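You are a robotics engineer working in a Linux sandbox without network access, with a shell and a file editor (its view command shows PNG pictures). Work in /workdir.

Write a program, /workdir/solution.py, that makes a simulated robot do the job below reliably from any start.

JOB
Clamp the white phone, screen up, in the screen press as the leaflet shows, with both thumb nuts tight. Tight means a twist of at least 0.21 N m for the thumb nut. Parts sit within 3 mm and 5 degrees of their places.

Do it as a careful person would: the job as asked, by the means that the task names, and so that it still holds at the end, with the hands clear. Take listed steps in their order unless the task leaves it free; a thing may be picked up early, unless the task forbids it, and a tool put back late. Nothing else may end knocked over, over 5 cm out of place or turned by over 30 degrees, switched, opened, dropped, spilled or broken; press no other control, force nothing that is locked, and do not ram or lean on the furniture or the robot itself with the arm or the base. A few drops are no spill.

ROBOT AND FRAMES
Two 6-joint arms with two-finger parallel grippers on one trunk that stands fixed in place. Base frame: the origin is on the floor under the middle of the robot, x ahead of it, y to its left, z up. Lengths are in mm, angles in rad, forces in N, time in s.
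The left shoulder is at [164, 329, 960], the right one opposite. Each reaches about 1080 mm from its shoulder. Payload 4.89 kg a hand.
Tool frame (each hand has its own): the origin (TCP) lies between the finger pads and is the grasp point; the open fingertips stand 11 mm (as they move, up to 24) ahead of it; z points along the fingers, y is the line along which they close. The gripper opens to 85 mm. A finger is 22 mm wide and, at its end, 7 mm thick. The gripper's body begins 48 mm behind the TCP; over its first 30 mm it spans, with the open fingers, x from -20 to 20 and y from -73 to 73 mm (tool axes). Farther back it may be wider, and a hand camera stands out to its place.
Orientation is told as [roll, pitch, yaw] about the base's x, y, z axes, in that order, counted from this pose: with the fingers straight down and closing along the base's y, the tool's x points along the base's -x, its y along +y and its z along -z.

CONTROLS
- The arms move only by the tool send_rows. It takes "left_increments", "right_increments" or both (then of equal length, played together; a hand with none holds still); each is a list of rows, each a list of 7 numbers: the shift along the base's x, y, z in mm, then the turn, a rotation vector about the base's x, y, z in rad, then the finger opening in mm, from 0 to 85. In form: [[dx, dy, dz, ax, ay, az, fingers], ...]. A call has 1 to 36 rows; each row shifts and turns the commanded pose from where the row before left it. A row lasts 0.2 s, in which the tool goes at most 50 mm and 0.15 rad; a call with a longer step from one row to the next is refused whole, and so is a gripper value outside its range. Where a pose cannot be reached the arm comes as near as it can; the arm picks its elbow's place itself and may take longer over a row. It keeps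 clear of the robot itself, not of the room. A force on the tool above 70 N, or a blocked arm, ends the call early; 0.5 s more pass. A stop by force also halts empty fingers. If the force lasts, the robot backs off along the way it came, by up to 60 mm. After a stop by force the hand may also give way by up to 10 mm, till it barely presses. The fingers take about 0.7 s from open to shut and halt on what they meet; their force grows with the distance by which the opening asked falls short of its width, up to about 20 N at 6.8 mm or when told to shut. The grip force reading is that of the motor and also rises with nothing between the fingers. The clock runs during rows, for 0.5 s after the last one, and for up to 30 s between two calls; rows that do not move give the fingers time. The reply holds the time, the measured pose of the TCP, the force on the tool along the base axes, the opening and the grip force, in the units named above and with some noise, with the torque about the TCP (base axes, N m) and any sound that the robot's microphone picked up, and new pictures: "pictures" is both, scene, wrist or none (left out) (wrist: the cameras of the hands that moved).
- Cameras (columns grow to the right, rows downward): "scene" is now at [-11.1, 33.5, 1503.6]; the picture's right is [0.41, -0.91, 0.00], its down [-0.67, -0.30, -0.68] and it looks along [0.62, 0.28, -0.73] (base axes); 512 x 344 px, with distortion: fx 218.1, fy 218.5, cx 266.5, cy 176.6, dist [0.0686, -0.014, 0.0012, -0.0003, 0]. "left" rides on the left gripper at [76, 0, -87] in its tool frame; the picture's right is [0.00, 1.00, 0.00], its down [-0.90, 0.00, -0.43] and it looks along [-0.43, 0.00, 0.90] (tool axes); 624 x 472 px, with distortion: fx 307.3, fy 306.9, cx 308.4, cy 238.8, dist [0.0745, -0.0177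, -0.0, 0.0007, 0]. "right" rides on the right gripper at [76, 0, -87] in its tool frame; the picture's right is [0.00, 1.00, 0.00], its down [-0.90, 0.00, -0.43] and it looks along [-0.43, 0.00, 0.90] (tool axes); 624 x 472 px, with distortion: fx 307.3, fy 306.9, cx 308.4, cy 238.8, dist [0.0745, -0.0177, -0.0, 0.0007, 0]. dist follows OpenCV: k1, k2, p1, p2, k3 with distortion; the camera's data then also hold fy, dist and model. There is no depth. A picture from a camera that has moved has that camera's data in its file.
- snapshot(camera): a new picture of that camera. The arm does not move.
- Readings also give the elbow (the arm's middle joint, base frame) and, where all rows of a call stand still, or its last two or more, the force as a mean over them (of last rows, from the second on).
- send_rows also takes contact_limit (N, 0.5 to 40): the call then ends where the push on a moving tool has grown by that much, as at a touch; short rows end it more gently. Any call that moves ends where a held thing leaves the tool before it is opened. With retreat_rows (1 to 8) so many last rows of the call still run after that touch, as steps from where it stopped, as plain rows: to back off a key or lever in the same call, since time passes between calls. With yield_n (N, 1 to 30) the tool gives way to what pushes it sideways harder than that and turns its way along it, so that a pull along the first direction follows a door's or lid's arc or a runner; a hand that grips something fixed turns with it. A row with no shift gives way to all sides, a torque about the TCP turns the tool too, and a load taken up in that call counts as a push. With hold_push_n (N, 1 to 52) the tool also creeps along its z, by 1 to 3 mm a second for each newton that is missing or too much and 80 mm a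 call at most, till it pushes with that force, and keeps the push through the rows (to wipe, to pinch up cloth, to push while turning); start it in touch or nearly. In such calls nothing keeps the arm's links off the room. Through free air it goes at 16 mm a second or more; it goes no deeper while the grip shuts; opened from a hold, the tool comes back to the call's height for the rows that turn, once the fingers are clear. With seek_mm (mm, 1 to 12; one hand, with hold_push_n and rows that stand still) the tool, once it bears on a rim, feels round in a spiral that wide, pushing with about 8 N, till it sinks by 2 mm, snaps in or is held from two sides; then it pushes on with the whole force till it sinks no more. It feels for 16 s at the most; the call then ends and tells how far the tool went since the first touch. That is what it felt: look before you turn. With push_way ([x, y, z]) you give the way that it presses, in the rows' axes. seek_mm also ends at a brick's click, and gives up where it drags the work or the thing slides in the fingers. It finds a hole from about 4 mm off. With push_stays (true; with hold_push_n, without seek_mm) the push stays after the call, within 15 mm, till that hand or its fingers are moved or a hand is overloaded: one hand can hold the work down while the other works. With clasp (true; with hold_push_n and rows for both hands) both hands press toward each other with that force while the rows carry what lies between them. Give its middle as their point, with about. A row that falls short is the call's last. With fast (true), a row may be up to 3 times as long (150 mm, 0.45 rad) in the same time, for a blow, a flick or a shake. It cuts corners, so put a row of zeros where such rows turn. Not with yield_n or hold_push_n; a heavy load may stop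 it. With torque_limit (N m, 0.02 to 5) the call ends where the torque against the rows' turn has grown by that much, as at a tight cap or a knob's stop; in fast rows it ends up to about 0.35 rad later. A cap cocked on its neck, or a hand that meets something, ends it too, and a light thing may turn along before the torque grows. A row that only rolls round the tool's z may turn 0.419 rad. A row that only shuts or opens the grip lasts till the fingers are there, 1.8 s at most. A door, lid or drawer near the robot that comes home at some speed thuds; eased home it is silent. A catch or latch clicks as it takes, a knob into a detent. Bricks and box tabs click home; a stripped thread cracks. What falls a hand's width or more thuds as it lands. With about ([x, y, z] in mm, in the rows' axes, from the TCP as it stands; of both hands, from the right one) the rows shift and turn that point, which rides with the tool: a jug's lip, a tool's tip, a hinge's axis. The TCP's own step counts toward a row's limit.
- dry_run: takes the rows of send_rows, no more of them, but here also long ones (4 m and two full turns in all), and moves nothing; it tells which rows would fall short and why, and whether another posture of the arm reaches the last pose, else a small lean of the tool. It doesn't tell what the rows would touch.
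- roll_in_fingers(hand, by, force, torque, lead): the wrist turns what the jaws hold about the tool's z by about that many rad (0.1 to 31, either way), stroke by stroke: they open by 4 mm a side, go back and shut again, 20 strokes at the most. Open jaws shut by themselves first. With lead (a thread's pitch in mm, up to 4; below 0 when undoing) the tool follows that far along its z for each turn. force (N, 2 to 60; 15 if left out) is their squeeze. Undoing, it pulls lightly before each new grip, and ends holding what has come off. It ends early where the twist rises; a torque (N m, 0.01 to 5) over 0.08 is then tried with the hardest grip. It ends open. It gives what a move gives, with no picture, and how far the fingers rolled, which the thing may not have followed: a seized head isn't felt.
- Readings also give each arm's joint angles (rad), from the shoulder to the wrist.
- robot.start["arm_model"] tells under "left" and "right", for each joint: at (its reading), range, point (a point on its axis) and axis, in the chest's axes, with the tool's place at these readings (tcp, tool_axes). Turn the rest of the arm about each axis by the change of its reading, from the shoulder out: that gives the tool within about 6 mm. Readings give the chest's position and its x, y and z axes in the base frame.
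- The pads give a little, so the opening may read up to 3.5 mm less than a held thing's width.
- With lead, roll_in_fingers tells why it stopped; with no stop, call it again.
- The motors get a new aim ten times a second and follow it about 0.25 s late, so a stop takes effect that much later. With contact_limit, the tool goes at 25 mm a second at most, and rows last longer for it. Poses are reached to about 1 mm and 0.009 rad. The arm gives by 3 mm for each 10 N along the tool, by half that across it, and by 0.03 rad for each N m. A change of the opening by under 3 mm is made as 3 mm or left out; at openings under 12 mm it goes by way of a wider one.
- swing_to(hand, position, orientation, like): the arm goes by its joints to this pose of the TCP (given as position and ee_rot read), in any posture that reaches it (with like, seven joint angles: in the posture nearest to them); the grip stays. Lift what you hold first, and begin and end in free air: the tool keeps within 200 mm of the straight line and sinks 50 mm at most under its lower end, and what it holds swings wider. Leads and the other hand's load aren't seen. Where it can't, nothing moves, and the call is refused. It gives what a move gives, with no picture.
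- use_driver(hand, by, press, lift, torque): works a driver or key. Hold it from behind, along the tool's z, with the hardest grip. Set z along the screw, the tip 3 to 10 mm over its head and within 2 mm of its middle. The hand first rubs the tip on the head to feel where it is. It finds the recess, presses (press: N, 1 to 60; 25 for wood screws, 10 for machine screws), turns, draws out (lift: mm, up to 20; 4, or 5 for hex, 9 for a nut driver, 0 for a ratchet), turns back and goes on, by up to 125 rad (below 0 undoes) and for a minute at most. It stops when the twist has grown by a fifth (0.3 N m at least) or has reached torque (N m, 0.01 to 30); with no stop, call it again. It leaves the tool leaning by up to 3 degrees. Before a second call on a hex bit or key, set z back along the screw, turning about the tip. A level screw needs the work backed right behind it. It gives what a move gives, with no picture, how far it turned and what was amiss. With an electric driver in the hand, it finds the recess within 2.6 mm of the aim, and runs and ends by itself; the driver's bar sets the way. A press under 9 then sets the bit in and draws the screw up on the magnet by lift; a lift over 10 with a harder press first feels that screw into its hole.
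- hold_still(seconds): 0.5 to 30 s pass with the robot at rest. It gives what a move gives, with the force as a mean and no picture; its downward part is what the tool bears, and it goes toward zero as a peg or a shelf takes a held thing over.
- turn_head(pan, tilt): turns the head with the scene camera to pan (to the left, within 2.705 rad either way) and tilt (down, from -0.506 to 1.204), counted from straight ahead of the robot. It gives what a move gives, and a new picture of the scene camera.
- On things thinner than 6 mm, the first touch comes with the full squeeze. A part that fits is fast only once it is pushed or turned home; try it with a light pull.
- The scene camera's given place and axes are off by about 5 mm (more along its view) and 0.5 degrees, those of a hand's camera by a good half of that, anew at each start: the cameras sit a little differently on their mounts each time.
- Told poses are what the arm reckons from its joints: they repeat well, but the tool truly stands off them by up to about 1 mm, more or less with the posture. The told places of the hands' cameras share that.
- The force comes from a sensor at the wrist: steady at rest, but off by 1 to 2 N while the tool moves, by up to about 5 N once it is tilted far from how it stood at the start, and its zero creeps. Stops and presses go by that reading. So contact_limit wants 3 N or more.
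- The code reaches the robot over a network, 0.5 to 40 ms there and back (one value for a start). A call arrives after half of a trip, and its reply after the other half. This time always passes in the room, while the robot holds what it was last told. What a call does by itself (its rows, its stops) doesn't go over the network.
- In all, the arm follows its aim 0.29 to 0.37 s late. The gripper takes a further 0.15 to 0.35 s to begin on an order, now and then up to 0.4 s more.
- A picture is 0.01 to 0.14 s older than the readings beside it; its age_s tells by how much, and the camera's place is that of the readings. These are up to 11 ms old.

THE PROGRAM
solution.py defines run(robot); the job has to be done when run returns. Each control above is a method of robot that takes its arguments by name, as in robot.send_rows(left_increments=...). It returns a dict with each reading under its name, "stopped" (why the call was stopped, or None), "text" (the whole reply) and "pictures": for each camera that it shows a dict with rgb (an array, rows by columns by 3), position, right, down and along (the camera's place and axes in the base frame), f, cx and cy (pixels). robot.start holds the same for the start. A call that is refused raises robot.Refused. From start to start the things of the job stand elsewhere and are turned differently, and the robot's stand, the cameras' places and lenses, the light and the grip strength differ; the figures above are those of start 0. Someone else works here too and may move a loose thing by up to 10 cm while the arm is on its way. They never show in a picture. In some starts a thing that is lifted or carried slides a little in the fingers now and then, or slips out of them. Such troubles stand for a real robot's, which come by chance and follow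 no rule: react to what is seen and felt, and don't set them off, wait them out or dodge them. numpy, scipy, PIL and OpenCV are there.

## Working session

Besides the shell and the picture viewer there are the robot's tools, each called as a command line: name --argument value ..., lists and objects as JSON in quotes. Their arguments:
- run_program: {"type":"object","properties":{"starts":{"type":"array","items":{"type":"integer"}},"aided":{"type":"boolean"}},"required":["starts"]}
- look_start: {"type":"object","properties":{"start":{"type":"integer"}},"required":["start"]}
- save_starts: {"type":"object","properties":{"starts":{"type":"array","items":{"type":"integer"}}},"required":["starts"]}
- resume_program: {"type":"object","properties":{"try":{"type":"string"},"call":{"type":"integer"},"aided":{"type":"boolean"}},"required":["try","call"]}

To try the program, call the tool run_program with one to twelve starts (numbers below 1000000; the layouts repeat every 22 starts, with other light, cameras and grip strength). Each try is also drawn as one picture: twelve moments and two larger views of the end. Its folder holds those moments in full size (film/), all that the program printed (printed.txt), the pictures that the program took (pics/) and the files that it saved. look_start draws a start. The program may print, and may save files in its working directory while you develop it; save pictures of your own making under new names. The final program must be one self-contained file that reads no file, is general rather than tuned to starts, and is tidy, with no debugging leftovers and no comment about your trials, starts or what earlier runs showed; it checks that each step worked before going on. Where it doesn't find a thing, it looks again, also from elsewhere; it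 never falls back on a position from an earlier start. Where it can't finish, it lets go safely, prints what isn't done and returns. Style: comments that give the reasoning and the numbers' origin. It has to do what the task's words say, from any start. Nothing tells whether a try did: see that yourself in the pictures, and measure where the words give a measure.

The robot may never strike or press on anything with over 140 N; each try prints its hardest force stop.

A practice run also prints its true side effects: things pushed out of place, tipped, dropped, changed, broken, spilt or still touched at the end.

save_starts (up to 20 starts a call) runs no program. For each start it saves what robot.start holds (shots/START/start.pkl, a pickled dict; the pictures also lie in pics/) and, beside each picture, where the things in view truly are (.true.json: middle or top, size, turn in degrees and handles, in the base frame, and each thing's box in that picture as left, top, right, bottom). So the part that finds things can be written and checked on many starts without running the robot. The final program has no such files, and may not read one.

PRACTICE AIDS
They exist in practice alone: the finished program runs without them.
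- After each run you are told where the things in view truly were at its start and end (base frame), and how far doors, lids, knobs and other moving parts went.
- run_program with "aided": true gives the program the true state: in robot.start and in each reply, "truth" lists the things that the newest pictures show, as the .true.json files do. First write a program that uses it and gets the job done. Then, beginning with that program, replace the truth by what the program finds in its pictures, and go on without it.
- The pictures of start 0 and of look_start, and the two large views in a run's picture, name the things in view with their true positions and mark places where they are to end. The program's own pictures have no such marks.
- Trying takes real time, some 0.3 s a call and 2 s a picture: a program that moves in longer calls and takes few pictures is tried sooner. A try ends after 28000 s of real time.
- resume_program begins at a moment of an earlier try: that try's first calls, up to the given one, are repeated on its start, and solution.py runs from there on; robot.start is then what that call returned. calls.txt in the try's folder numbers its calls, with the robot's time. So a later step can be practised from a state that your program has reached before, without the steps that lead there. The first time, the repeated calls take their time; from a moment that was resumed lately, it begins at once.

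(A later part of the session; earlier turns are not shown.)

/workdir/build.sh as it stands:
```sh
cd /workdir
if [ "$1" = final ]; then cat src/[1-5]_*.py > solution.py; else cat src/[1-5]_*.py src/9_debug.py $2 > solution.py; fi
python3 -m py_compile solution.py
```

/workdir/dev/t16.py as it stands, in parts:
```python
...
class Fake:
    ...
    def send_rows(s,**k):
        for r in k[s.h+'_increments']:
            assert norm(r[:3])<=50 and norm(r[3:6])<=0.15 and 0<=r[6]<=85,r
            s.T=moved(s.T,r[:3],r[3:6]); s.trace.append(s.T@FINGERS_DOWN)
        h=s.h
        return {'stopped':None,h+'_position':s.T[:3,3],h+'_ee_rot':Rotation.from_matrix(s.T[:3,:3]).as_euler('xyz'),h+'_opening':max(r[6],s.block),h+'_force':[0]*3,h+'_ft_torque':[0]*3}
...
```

```bash
cd /workdir; cat dev/show2.py; grep -n -iE "stop" runs/043_start86/calls.txt | cut -c1-170 | head -20; sed -n 75,150p runs/043_start86/calls.txt | cut -c1-140
```

```text
import sys,glob,cv2,numpy as np,json
ims=[]
for a in sys.argv[1:]:
    run,ns=a.split(':'); d='/workdir/runs/'+run
    snaps=[int(l.split()[0]) for l in open(d+'/calls.txt') if l.strip().endswith('snapshot')]
    fs=[f for f in sorted(glob.glob(d+'/pics/*t.png'),key=lambda f:int(f.split('/')[-1].split('_')[0])) if '/000_' not in f]
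    files=dict(zip(snaps,fs)); lo,hi=map(int,ns.split('-'))
    for n in snaps:
        if lo<=n<=hi:
            im=cv2.resize(cv2.imread(files[n]),None,fx=.7,fy=.7); cv2.putText(im,str(n),(5,20),0,.6,(0,255,255),2); ims.append(im); j=json.load(open(files[n][:-3]+'json')); print(n,j['position'],j['along'])
while len(ims)%4: ims.append(ims[0]*0)
cv2.imwrite('/workdir/view/a.png',np.vstack([np.hstack(ims[i:i+4]) for i in range(0,len(ims),4)]))
75 160.2 s send_rows
76 162.2 s send_rows
77 163.7 s send_rows
78 165.1 s send_rows
79 166.3 s send_rows
80 171.5 s send_rows
81 171.5 s snapshot
82 175.4 s send_rows
83 175.4 s snapshot
84 178.4 s send_rows
85 178.4 s snapshot
86 180.0 s send_rows
87 181.2 s send_rows
88 182.2 s send_rows
89 184.0 s send_rows
90 185.8 s send_rows
91 187.6 s send_rows
92 187.6 s snapshot
93 190.1 s send_rows
94 191.3 s send_rows
95 192.7 s send_rows
96 194.5 s send_rows
97 197.4 s send_rows
98 197.4 s snapshot
99 202.3 s send_rows
100 202.3 s snapshot
101 209.6 s send_rows
102 209.6 s snapshot
103 219.7 s send_rows
104 219.7 s snapshot
105 221.3 s send_rows
106 222.5 s send_rows
107 224.3 s send_rows
108 226.5 s send_rows
109 228.3 s send_rows
110 228.3 s snapshot
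111 232.5 s send_rows
112 233.7 s send_rows
113 235.1 s send_rows
114 236.8 s send_rows
115 242.0 s send_rows
116 242.0 s snapshot
117 248.6 s send_rows
118 248.6 s snapshot
119 256.5 s send_rows
120 258.3 s send_rows
121 258.3 s snapshot
122 268.6 s send_rows
123 268.6 s snapshot
124 270.1 s send_rows
125 271.1 s send_rows
126 272.1 s send_rows
127 274.7 s send_rows
128 275.9 s send_rows
129 277.3 s send_rows
130 278.7 s send_rows
131 284.0 s send_rows
132 284.0 s snapshot
133 291.1 s send_rows
134 291.1 s snapshot
135 292.6 s send_rows
136 293.6 s send_rows
137 294.6 s send_rows
138 296.9 s send_rows
139 299.9 s send_rows
140 301.1 s send_rows
141 303.1 s send_rows
142 304.5 s send_rows
143 306.4 s send_rows
144 311.4 s send_rows
145 311.4 s snapshot
146 315.4 s send_rows
147 320.1 s send_rows
148 321.1 s send_rows
149 324.0 s send_rows
150 329.2 s send_rows
```

View /workdir/runs/043_start86/film.png

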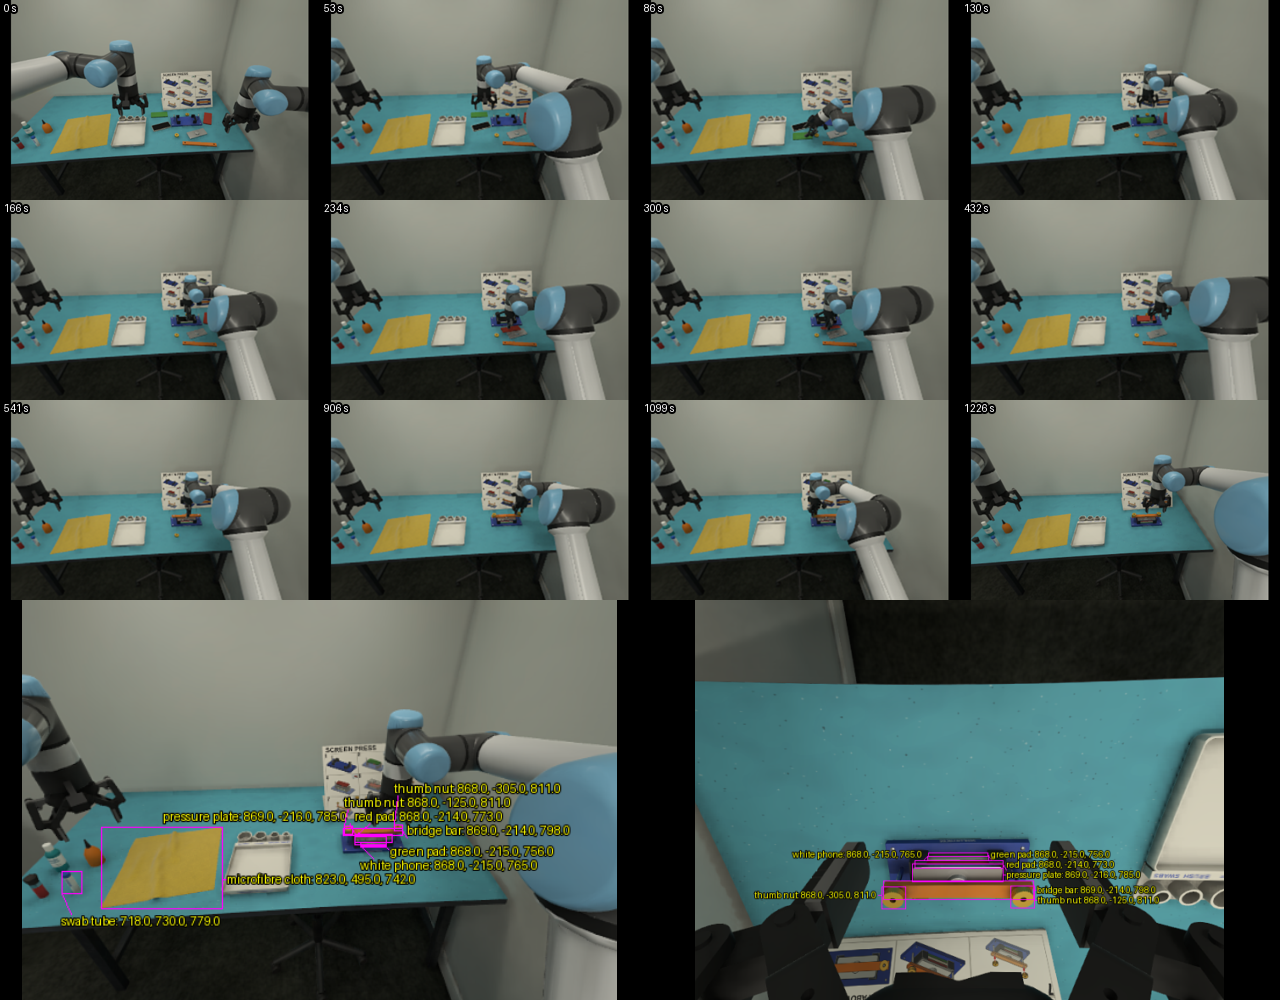

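```bash
cd /workdir; sed -n 150,175p runs/043_start86/calls.txt | tr '\n' ';'; python3 dev/show2.py 043_start86:116-165
```

```text
150 329.2 s send_rows;151 330.2 s send_rows;152 331.6 s send_rows;153 333.4 s send_rows;154 338.3 s send_rows;155 338.3 s snapshot;156 344.9 s send_rows;157 344.9 s snapshot;158 352.8 s send_rows;159 354.6 s send_rows;160 354.6 s snapshot;161 368.1 s send_rows;162 369.5 s send_rows;163 369.5 s snapshot;164 371.0 s send_rows;165 372.2 s send_rows;166 373.2 s send_rows;167 375.0 s send_rows;168 376.7 s send_rows;169 378.5 s send_rows;170 378.5 s snapshot;171 381.8 s send_rows;172 385.0 s send_rows;173 386.6 s send_rows;174 388.0 s send_rows;175 389.2 s send_rows;116 [709.8, -215.6, 951.1] [0.4303, -0.0035, -0.9027]
118 [744.6, -349.8, 931.3] [0.1771, 0.6544, -0.7351]
121 [744.4, -119.4, 931.9] [0.1795, -0.6535, -0.7353]
123 [774.1, -132.9, 880.6] [-0.0159, -0.447, -0.8944]
132 [717.1, -233.9, 960.3] [0.4263, -0.0035, -0.9046]
134 [773.8, -133.3, 883.4] [-0.0071, -0.4405, -0.8977]
145 [716.0, -234.7, 959.5] [0.431, -0.0017, -0.9023]
155 [709.9, -135.7, 956.3] [0.4346, -0.0034, -0.9007]
157 [741.0, -251.3, 923.5] [0.1771, 0.6479, -0.7408]
160 [740.0, -21.9, 922.9] [0.1844, -0.6562, -0.7316]
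163 [778.2, -173.1, 879.3] [-0.0506, 0.4208, -0.9058]
```

View /workdir/view/a.png

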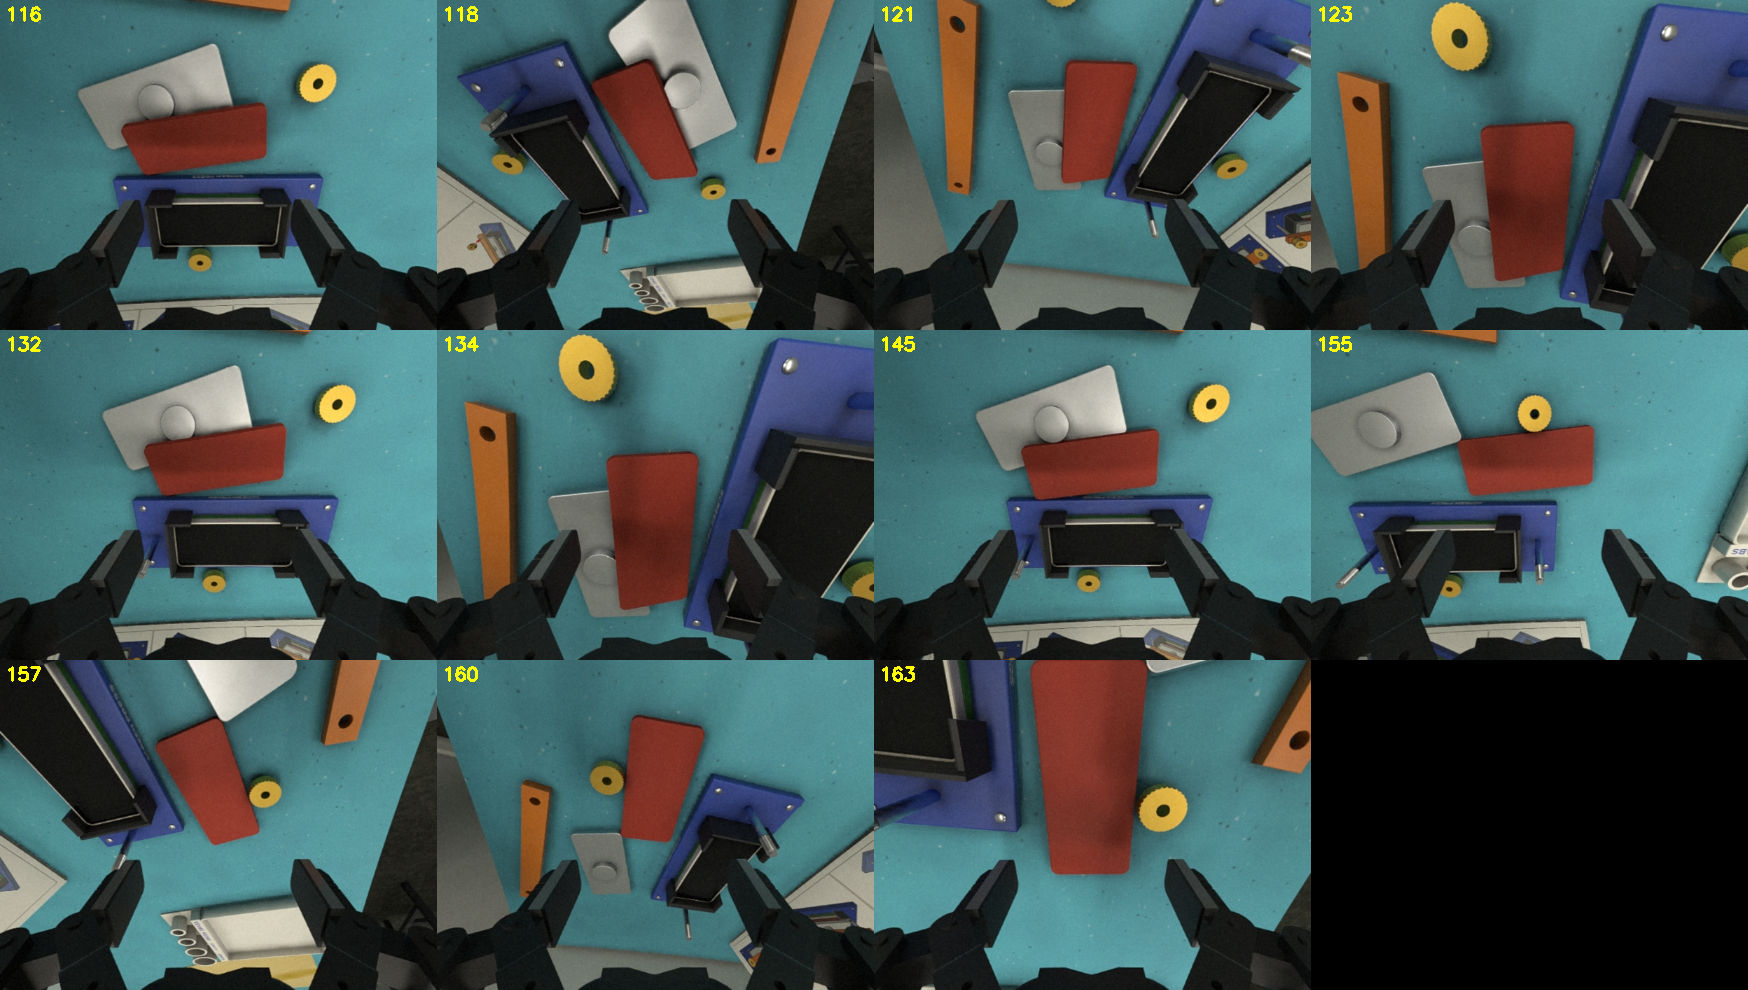

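```bash
cd /workdir; cat > solution.py <<'E'
def show(tag,o): print(tag,o.get('stopped'),o['right_position'],o['right_ee_rot'],'F',o['right_force'],'T',o['right_ft_torque'],o['right_opening'],o['right_finger_force'])
def run(robot):
    show('138',robot.start)
    o=robot.snapshot(camera='right'); print([(t['name'],t['centre'],t['yaw'],t.get('tilt')) for t in o['truth'] if 'centre' in t])
    w=robot.start['right_opening']
    for k in range(1,8):
        o=robot.send_rows(right_increments=[[0,0,0,0,0,0,w-4*k]]); show(w-4*k,o)
        if k in (2,4): robot.snapshot(camera='right')
        if o['stopped']: return
    o=robot.send_rows(right_increments=[[0,0,0,0,0,0,0]]); show(0,o); robot.snapshot(camera='right')
E
```

```text
(no output)
```

resume_program --try "043_start86" --call 138 --aided true

```text
start 86: the program crashed; ended at 297 s after 1 calls; force stops 0; side effects: none; picture: runs/044_start86/film.png
truly, at the start (base frame, mm): green pad middle [961.0, -18.0, 744.0], turned -89.0 degrees; white phone middle [824.0, -29.0, 745.0], turned -73.0 degrees; red pad middle [893.0, -388.0, 744.0], turned 161.0 degrees; pressure plate middle [741.0, -269.0, 748.0], turned -73.0 degrees; bridge bar middle [651.0, -264.0, 745.0], turned -97.0 degrees; thumb nut middle [940.0, -239.0, 747.0], turned 40.0 degrees; thumb nut middle [727.0, -129.0, 747.0], turned -38.0 degrees; cleaning tray middle [800.0, 185.0, 754.0], turned -90.0 degrees
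truly, at the end (base frame, mm): green pad middle [868.0, -215.0, 756.0], turned -90.0 degrees; white phone middle [868.0, -215.0, 765.0], turned -90.0 degrees; red pad middle [779.0, -234.0, 752.0], turned 98.0 degrees; pressure plate middle [741.0, -269.0, 748.0], turned -73.0 degrees; bridge bar middle [651.0, -264.0, 745.0], turned -97.0 degrees; thumb nut middle [727.0, -129.0, 747.0], turned -38.0 degrees; leaflet middle [1122.0, -257.0, 873.0], turned -87.0 degrees; cleaning tray middle [800.0, 185.0, 754.0], turned -90.0 degrees; microfibre cloth middle [823.0, 495.0, 742.0], its own corners [[644.0, 627.0, 741.0], [687.0, 318.0, 741.0], [1002.0, 366.0, 741.0], [957.0, 667.0, 741.0]], 99% lying open; swab tube middle [718.0, 730.0, 779.0], turned -90.0 degrees; lab stool middle [894.0, 17.0, 280.0], turned 20.0 degrees
138 None [775.0, -209.5, 765.8] [-0.076, -0.004, -1.421] F [-1.4, -0.4, 2.4] T [0.04, -0.15, -0.02] 68.5 0.1
Traceback (most recent call last):
  File "solution.py", line 4, in run
    o=robot.snapshot(camera='right'); print([(t['name'],t['centre'],t['yaw'],t.get('tilt')) for t in o['truth'] if 'centre' in t])
                                                                    ~^^^^^^^
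KeyError: 'yaw'
```

```bash
cd /workdir; sh build.sh final; ls runs | tail -2; ls runs/044_start86/pics
```

```text
043_start91
044_start86
169_right.json
169_right.png
```

```bash
cd /workdir; cat > solution.py <<'E'
def show(tag,o): print(tag,o.get('stopped'),o['right_position'],o['right_ee_rot'],'F',o['right_force'],'T',o['right_ft_torque'],o['right_opening'],o['right_finger_force'])
def run(robot):
    show('138',robot.start)
    o=robot.snapshot(camera='right'); print([(t['name'],t['centre'],t.get('yaw'),t.get('tilt')) for t in o['truth'] if 'centre' in t])
    w=robot.start['right_opening']
    for k in range(1,8):
        o=robot.send_rows(right_increments=[[0,0,0,0,0,0,w-4*k]]); show(w-4*k,o)
        if k in (2,4): robot.snapshot(camera='right')
        if o['stopped']: return
    o=robot.send_rows(right_increments=[[0,0,0,0,0,0,0]]); show(0,o); robot.snapshot(camera='right')
E
```

```text
(no output)
```

resume_program --try "043_start86" --call 138 --aided true

```text
start 86: the program ran to its end; ended at 306 s after 12 calls; force stops 0; side effects: sp top pad is still touched; picture: runs/045_start86/film.png
truly, at the start (base frame, mm): green pad middle [961.0, -18.0, 744.0], turned -89.0 degrees; white phone middle [824.0, -29.0, 745.0], turned -73.0 degrees; red pad middle [893.0, -388.0, 744.0], turned 161.0 degrees; pressure plate middle [741.0, -269.0, 748.0], turned -73.0 degrees; bridge bar middle [651.0, -264.0, 745.0], turned -97.0 degrees; thumb nut middle [940.0, -239.0, 747.0], turned 40.0 degrees; thumb nut middle [727.0, -129.0, 747.0], turned -38.0 degrees; cleaning tray middle [800.0, 185.0, 754.0], turned -90.0 degrees
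truly, at the end (base frame, mm): green pad middle [868.0, -215.0, 756.0], turned -90.0 degrees; white phone middle [868.0, -215.0, 765.0], turned -90.0 degrees; red pad middle [778.0, -234.0, 752.0], turned 99.0 degrees; pressure plate middle [741.0, -269.0, 748.0], turned -73.0 degrees; bridge bar middle [651.0, -264.0, 745.0], turned -97.0 degrees; thumb nut middle [727.0, -129.0, 747.0], turned -38.0 degrees; leaflet middle [1122.0, -257.0, 873.0], turned -87.0 degrees; cleaning tray middle [800.0, 185.0, 754.0], turned -90.0 degrees; microfibre cloth middle [823.0, 495.0, 742.0], its own corners [[644.0, 627.0, 741.0], [687.0, 318.0, 741.0], [1002.0, 366.0, 741.0], [957.0, 667.0, 741.0]], 99% lying open; swab tube middle [718.0, 730.0, 779.0], turned -90.0 degrees; lab stool middle [894.0, 17.0, 280.0], turned 20.0 degrees
138 None [775.0, -209.5, 765.8] [-0.076, -0.004, -1.421] F [-1.4, -0.4, 2.4] T [0.04, -0.15, -0.02] 68.5 0.1
[('green pad', [868.0, -215.0, 756.0], -90.0, 0), ('white phone', [868.0, -215.0, 765.0], -90.0, 0), ('red pad', [779.0, -234.0, 752.0], 98.0, 17), ('pressure plate', [741.0, -269.0, 748.0], -73.0, 0), ('bridge bar', [651.0, -264.0, 745.0], -97.0, 0), ('thumb nut', [727.0, -129.0, 747.0], -38.0, 0), ('leaflet', [1122.0, -257.0, 873.0], -87.0, 0), ('cleaning tray', [800.0, 185.0, 754.0], -90.0, 0), ('microfibre cloth', [823.0, 495.0, 742.0], None, None), ('swab tube', [718.0, 730.0, 779.0], -90.0, 0), ('lab stool', [894.0, 17.0, 280.0], 20.0, 0)]
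64.5 None [774.6, -209.5, 764.9] [-0.076, -0.004, -1.421] F [-0.3, -0.6, 0.1] T [0.09, -0.04, -0.01] 64.5 0.1
60.5 None [774.6, -209.5, 764.9] [-0.076, -0.004, -1.421] F [0.0, -0.2, 0.1] T [0.04, -0.02, -0.01] 60.5 0.1
56.5 None [774.5, -209.5, 765.2] [-0.076, -0.002, -1.421] F [-0.5, -0.3, 1.0] T [0.08, -0.03, 0.0] 58.8 6.2
52.5 None [774.6, -209.5, 765.4] [-0.075, -0.002, -1.421] F [-0.2, -0.6, 0.3] T [0.11, -0.05, -0.01] 58.0 14.5
48.5 None [774.6, -209.5, 765.8] [-0.075, -0.002, -1.421] F [0.0, -0.3, 0.4] T [0.01, -0.04, 0.0] 57.2 28.1
44.5 None [774.6, -209.5, 765.8] [-0.075, -0.004, -1.421] F [0.2, -0.2, 0.5] T [0.14, -0.05, -0.01] 57.2 28.2
40.5 None [774.6, -209.5, 765.8] [-0.075, -0.004, -1.421] F [0.3, -0.2, 0.4] T [0.18, -0.03, -0.02] 57.2 28.3
0 None [774.6, -209.5, 765.8] [-0.075, -0.004, -1.421] F [0.0, -0.8, 0.4] T [0.12, -0.04, -0.02] 57.2 28.1
```

```bash
cd /workdir; cp solution.py dev/probe86.py; sh build.sh final; python3 -c "
import cv2,glob,numpy as np
cv2.imwrite('view/a.png',np.hstack([cv2.imread(f) for f in sorted(glob.glob('runs/045_start86/pics/*.png'))[:3]]))"
```

```text
(no output)
```

View /workdir/view/a.png

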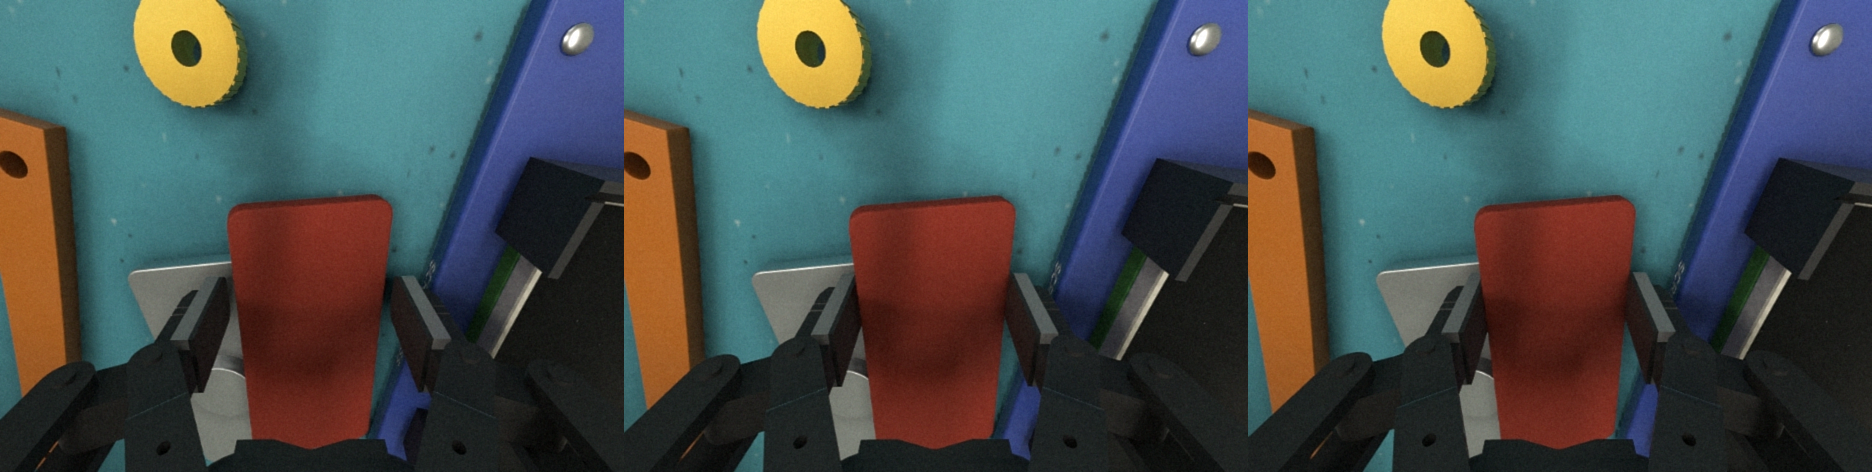

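```bash
cd /workdir; cat > solution.py <<'E'
def show(tag,o): print(tag,o['clock'],o.get('stopped'),o['right_position'],o['right_ee_rot'],'F',o['right_force'],'T',o['right_ft_torque'],o['right_opening'],o['right_finger_force'])
def run(robot):
    show('138',robot.start)
    o=robot.send_rows(right_increments=[[0,0,0,0,0,0,0.0]]); show(0,o); robot.snapshot(camera='right')
E
```

```text
(no output)
```

resume_program --try "043_start86" --call 138

```text
start 86: the program ran to its end; ended at 300 s after 2 calls; force stops 1, the hardest at 70 N; side effects: sp top pad is still touched; picture: runs/046_start86/film.png
truly, at the start (base frame, mm): green pad middle [961.0, -18.0, 744.0], turned -89.0 degrees; white phone middle [824.0, -29.0, 745.0], turned -73.0 degrees; red pad middle [893.0, -388.0, 744.0], turned 161.0 degrees; pressure plate middle [741.0, -269.0, 748.0], turned -73.0 degrees; bridge bar middle [651.0, -264.0, 745.0], turned -97.0 degrees; thumb nut middle [940.0, -239.0, 747.0], turned 40.0 degrees; thumb nut middle [727.0, -129.0, 747.0], turned -38.0 degrees; cleaning tray middle [800.0, 185.0, 754.0], turned -90.0 degrees
truly, at the end (base frame, mm): green pad middle [868.0, -215.0, 756.0], turned -90.0 degrees; white phone middle [868.0, -215.0, 765.0], turned -90.0 degrees; red pad middle [788.0, -232.0, 759.0], turned 95.0 degrees; pressure plate middle [741.0, -269.0, 748.0], turned -73.0 degrees; bridge bar middle [651.0, -264.0, 745.0], turned -97.0 degrees; thumb nut middle [940.0, -239.0, 747.0], turned 40.0 degrees; thumb nut middle [727.0, -129.0, 747.0], turned -38.0 degrees; leaflet middle [1122.0, -257.0, 873.0], turned -87.0 degrees; cleaning tray middle [800.0, 185.0, 754.0], turned -90.0 degrees; microfibre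 cloth middle [823.0, 495.0, 742.0], its own corners [[644.0, 627.0, 741.0], [687.0, 318.0, 741.0], [1002.0, 366.0, 741.0], [957.0, 667.0, 741.0]], 99% lying open; swab tube middle [718.0, 730.0, 779.0], turned -90.0 degrees
138 296.9 None [775.0, -209.5, 765.8] [-0.076, -0.004, -1.421] F [-1.4, -0.4, 2.4] T [0.04, -0.15, -0.02] 68.5 0.1
0 299.9 stopped in row 1 (right hand): the force on the tool passed its limit at 70 N (the readings are from after the stop); the commanded pose is now the measured one [773.3, -209.5, 786.0] [-0.047, 0.004, -1.438] F [0.0, 0.1, 8.3] T [0.09, -0.34, -0.42] 27.5 27.2
```

```bash
cd /workdir; sh build.sh final
```

```text
(no output)
```

```bash
cd /workdir; grep -h " pick .*askew=True" runs/*/log.txt | sed -E 's/.*pick ([a-z ]+) exact.* w ([0-9.]+) .* open ([0-9.]+).*/\1 \2 \3/'; echo; grep -h " pick .*askew=False" runs/0[23]*/log.txt | sed -E 's/.*pick ([a-z ]+) exact.* w ([0-9.]+) .* open ([0-9.]+).*/\2 \3/' | awk '{d=$2-$1; printf "%.0f\n", d}' | sort -n | uniq -c; grep -n "fingers == 0\|set_fingers(0)" src/*.py; python3 dev/show2.py 043_start80:195-240 | wc -l; grep -n "" runs/043_start80/printed.txt | head -3
```

```text
red pad 8.0 7.7
first thumb nut 29.1 28.7
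first thumb nut 29.1 26.9
first thumb nut 29.1 26.9
green pad 8.0 7.7
green pad 8.0 8.0
green pad 8.0 7.6
green pad 57.5 54.8
first thumb nut 29.1 27.6
phone 57.9 57.3
green pad 59.8 57.5
green pad 8.0 7.6
first thumb nut 29.1 26.7
first thumb nut 29.1 26.7
second thumb nut 29.1 28.5
second thumb nut 29.1 26.7
second thumb nut 29.1 28.3
second thumb nut 29.1 26.9
second thumb nut 29.1 26.8
second thumb nut 29.1 26.8
first thumb nut 29.1 28.7
first thumb nut 29.1 26.7
first thumb nut 29.1 26.7
first thumb nut 29.1 26.7
first thumb nut 29.1 26.7
second thumb nut 29.1 28.9
second thumb nut 29.1 26.7
bridge bar 9.9 9.9
first thumb nut 29.1 28.9
first thumb nut 29.1 26.8
second thumb nut 29.1 28.9
second thumb nut 29.1 26.8
second thumb nut 29.1 28.4
second thumb nut 29.1 26.9
first thumb nut 29.1 28.4
first thumb nut 29.1 26.7
second thumb nut 29.1 28.9
second thumb nut 29.1 26.8
first thumb nut 29.1 28.9
first thumb nut 29.1 26.8

    113 -3
    133 -2
     60 -1
    192 -0
    143 0
      3 1
src/5_job.py:496:        arm.set_fingers(0)  # the fingers' pads give, so the opening reads up to 3.5 mm short
src/5_job.py:674:        arm.set_fingers(0)
src/5_job.py:777:        if arm.fingers == 0 and arm.opening > 3:
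src/5_job.py:863:        arm.set_fingers(0)
11
1:fitting the second thumb nut: the second thumb nut met something on its way; trying again
2:fitting the second thumb nut: stopped in row 3 (right hand): the held thing left the tool; the commanded pose is now the measured one; trying again
3:The second thumb nut bore 0.31 N m.
```

View /workdir/view/a.png

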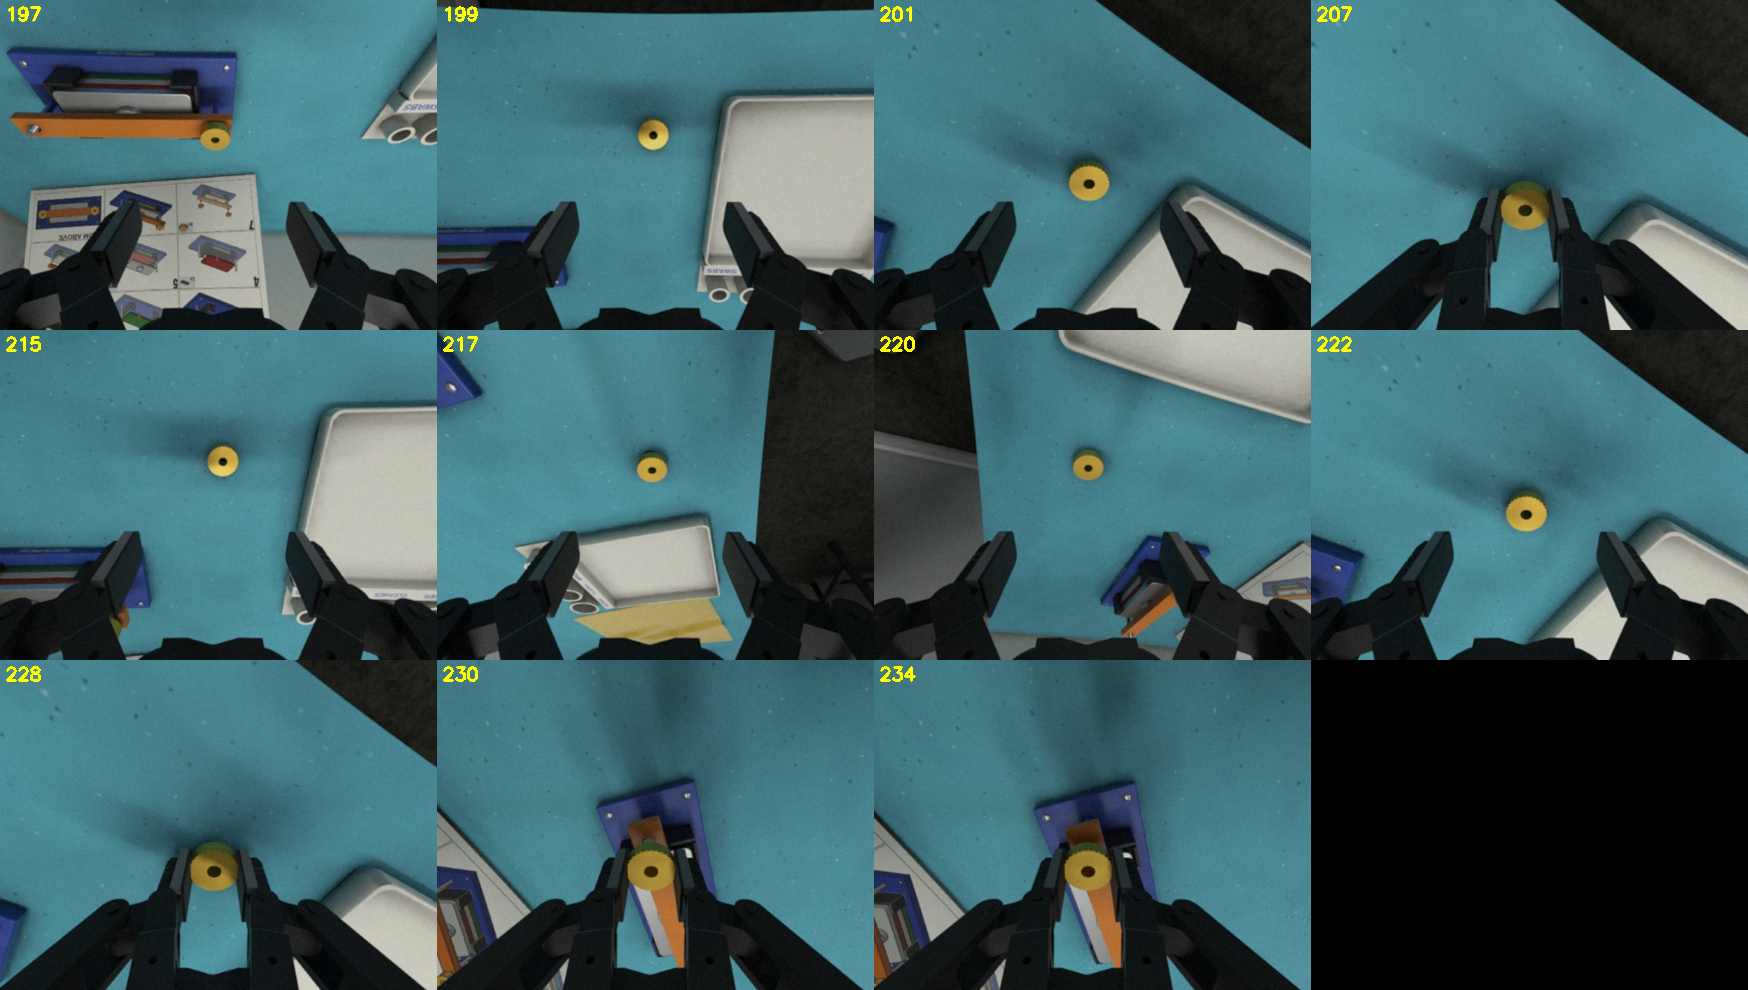

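```bash
cd /workdir && sed -n 380,560p src/5_job.py
```

```text
            bench.observe(views[-1])
            if wanted and wanted not in bench.loose:
                bench.note(wanted, bench.search(views[-1], wanted, ALL_HEIGHTS))
            if wanted in bench.loose:
                break
        if wanted and wanted not in bench.loose:
            bench.note(wanted, bench.glimpse(views, wanted))
        bench.find_edges()
        return True

    def examine(self, name, yaw):
        """Measure a part where it should be; from three sides if one picture leaves a doubt."""
        bench, shape, guess = self.bench, PARTS[name], self.bench.loose[name]
        distance = 260 if shape is BAR else 220
        # A nut on its stud can only be higher or lower, which shows best from the side.
        on_stud = name in NUTS and self.seat_error(name, guess)[0] < 5
        views = [self.look_at(guess[:3, 3], distance, yaw, 0.45 * on_stud)]
        bench.observe(views[0], but=name)
        if on_stud:
            fit = max((Fit(views, NUT, moved(self.seat(name), z * UP), bench.things(name), ON_STUD)
                       for z in (0, 5, 10)), key=lambda fit: fit.match)
            fit = Fit(views, NUT, fit.T, bench.things(name), ON_STUD, FINE)
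        else:
            fit = Fit(views, shape, guess, bench.things(name), ANYHOW / 5)
        if fit.good and fit.match > 0.75 and name not in self.upset:
            bench.note(name, fit.T)
            return views
        leads = (bench.search(views[0], name, ALL_HEIGHTS), fit.T if fit.good else None,
                 bench.glimpse(views, name), guess)
        guess = next(T for T in leads if T is not None)
        views += [self.look_at(guess[:3, 3], distance, yaw + turn, 0.3) for turn in (1.3, -1.3)]
        bench.note(name, bench.triangulate(views, name, guess))
        for view in views:
            bench.observe(view, but=name)
        if shape is PHONE and name in bench.loose and all(
                darkness(view, bench.loose[name], []) > 0.6 for view in views):
            raise Failure("the phone has fallen on its face")
        return views

    def locate(self, name):
        """Measure a part and give the views of it; where it is not, look all over."""
        for yaw in (0, 0.5, -0.5, 0.2):
            if name not in self.bench.loose:
                self.survey(name)
            if name in self.bench.loose:
                views = self.examine(name, yaw)
                if name in self.bench.loose:
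                    self.upset.discard(name)
                    return views
        raise Failure(f"the {name} is not to be found")

    # ---- handling

    def seat(self, name, turned=0.0):
        x = self.studs.get(name, 0)
        return self.bench.frame @ pose((x, 0, SEAT_HEIGHT[name]), turned * UP)

    def seat_error(self, name, T):
        """How far a pose is beside a part's seat and above it, and by what angle it is off."""
        off = inv(self.seat(name)) @ T
        twist = 0 if PARTS[name].round else abs(np.arcsin(off[1, 0]))
        return norm(off[:2, 3]), off[2, 3], max(tilt(off), twist)

    def choose_grasp(self, options, T, ground, slack=5):
        """The best of these grasps that the arm reaches and that has room, or None."""
        best, hands = (np.inf, None), {}
        for grasp in sorted(options, key=lambda grasp: grasp.cost):
            if grasp.cost > best[0]:
                break
            if grasp.opening not in hands:
                hands[grasp.opening] = hand_points(grasp.opening, grasp.opening - 6)
            (points, gaps), tool = hands[grasp.opening], T @ grasp.T
            if tilt(tool) < np.pi - MOST_LEAN or not self.reaches(tool, points, slack):
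                continue
            way_in = [moved(tool, back * way_out(tool)) for back in (0, 12, OVER_GRASP)]
            if (self.reaches(way_in[-1], points, slack)
                    and all(self.bench.headroom(ground, at, points, gaps) > 0 for at in way_in)):
                stance, _, stretch = self.arm.stance(tool)
                cost = (grasp.cost + 0.2 * abs(stance[5]) + ramp(stretch, 25, 0)
                        + 3 * self.arm.cramped(tool))
                if cost < best[0]:
                    best = (cost, grasp)
        return best[1]

    def last_look(self, name, views):
        """From just over a part, see that it is still there, and measure it once more."""
        bench, shape, T = self.bench, PARTS[name], self.bench.loose[name]
        view = self.picture()
        bench.observe(view, but=name)
        there = Fit([view], shape, T, bench.things(name), ANYHOW / 5, FAR)
        if there.good and norm(there.T[:3, 3] - T[:3, 3]) < 4:
            bench.note(name, Fit([*views, view], shape, there.T, bench.things(name), ANYHOW / 5).T)
        elif (tilt(T) < 10 * DEGREE and there.share > 0.3  # or else the press may just hide it
              or Silhouettes([view], [bench.traces(view, name)], shape).filled(T) < -0.45):
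            raise Setback(f"the {name} is not where it was")
        here = bench.local(bench.loose[name])
        if tilt(here) < 3 * DEGREE and abs(here[2, 3]) < 2:  # it lies flat on the bench
            here = pose(here[:3, 3] * (1, 1, 0.4), heading(here) * UP)
        return bench.frame @ here

    def pick(self, name, grasp, views):
        """Take a part, check by the opening and by a picture that it is held, and lift it."""
        arm, bench, shape = self.arm, self.bench, PARTS[name]
        goal = bench.loose[name] @ grasp.T
        way, tips = way_out(goal), apply(goal, fingertip(grasp.width) * UP)
        clear = min(((apply(bench.loose[name], shape.corners) - tips) @ way).max() + 4, 42)
        self.travel(moved(goal, max(OVER_GRASP, clear + 8) * way))
        T = self.last_look(name, views)
        goal = T @ grasp.T
        if bench.headroom(bench.heights(name, grow=0), goal, *hand_points(grasp.opening)) < -1.5:
            raise Setback(f"something has come to lie by the {name}")
        arm.set_fingers(grasp.opening)
        arm.follow([moved(goal, (clear + 3) * way)], speed=10)
        arm.settle(moved(goal, (clear + 3) * way))
        if self.lower((arm.T - goal)[:3, 3] @ way, 8, way) > 2:
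            raise Setback(f"the fingers met something over the {name}")
        arm.set_fingers(0)  # the fingers' pads give, so the opening reads up to 3.5 mm short
        if not -4.5 < (arm.opening - grasp.width) / (3 if grasp.askew else 1) < 2.5:
            raise Setback(f"the fingers did not get the {name}")
        self.held, self.grasp, self.in_hand = name, grasp, inv(arm.T) @ T
        self.in_hand[1, 3] = inv(grasp.T)[1, 3]  # the fingers have centred it
        if shape.round:  # so that, as with the other parts, its own y joins the fingers
            self.in_hand = self.in_hand @ pose(turn=heading(grasp.T) * UP)
        self.as_picked = self.in_hand
        del bench.loose[name]
        arm.shift(self.carry_height() * UP, speed=8, rest=2)
        if not grasp.askew:
            self.measure_held(self.picture())

    def holds(self):
        return self.held is not None and self.arm.opening > 0.7 * self.grasp.width

    def measure_held(self, view):
        """See how the part sits in the fingers, where it may have slid. Gives shape and pose."""
        arm, shape = self.arm, PARTS[self.held]
        if not self.holds():
            raise Setback(f"the {self.held} has left the fingers")
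        if "pad" in self.held:
            shape = pad_shape(shape.stuff, arm.opening + 0.3)  # rubber narrows in the grip
        # Between flat fingers it can only slide along them and pivot about the line joining them.
        guess = arm.T @ moved(self.as_picked, (self.in_hand - self.as_picked)[:3, 3] * (1, 0, 1),
                              turn_between(self.as_picked, self.in_hand) * (0, 1, 0))
        best = Fit([view], shape, guess, [], NOT_SLID, FINE)
        for slide, sink, droop in sorted(itertools.product((0, 8, -8), (0, 6), (0, 0.15, -0.15)),
                                         key=np.count_nonzero):
            fit = Fit([view], shape, guess @ pose((slide, 0, -sink), (0, droop, 0)), [], HELD, FAR)
            if fit.good and fit.match > best.match + 0.03:
                best = fit
            if best.good and best.match > 0.75:
                break
        if not best.good:
            raise Setback(f"the {self.held} is not seen clearly in the fingers")
        self.in_hand = inv(arm.T) @ best.T
        return shape, best.T

    def let_go(self, opening):
        arm, name = self.arm, self.held
        self.bench.loose[name], self.held = arm.T @ self.in_hand, None
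        arm.set_fingers(opening)
        self.rise()

    def most_level(self, points, gaps):
        """The held part's pose over a level surface: as near to flat as leaves the hand room."""
        tool, corners = inv(self.as_picked), PARTS[self.held].corners
        axis = np.cross(UP, tool[:3, 2]) + 1e-9  # a turn about it brings the hand upright
        for angle in np.arange(0, np.pi - tilt(tool) + DEGREE, 2 * DEGREE):
            T = pose(turn=angle * axis / norm(axis))
            part, hand = apply(T, corners)[:, 2].min(), (apply(T @ tool, points)[:, 2] - gaps).min()
            if hand > part - 3 and tilt(T @ tool) > np.pi - MOST_LEAN:
                break
        return moved(T, -min(part, hand) * UP)

    def put_aside(self):
        """Lay the held part on the nearest bare spot where it can be taken up well.

        A spot's cost is the way to it in mm; drawbacks count as the detour that they are worth.
        """
        arm, bench, shape = self.arm, self.bench, PARTS[self.held]
        opening = self.grasp.width + (24 if self.grasp.askew else 9)  # room to tip flat
        ground, (points, gaps) = bench.heights(grow=5), hand_points(opening, self.grasp.width)
        upright = [grasp for grasp in grasps(shape) if grasp.cost < 0.1]
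```

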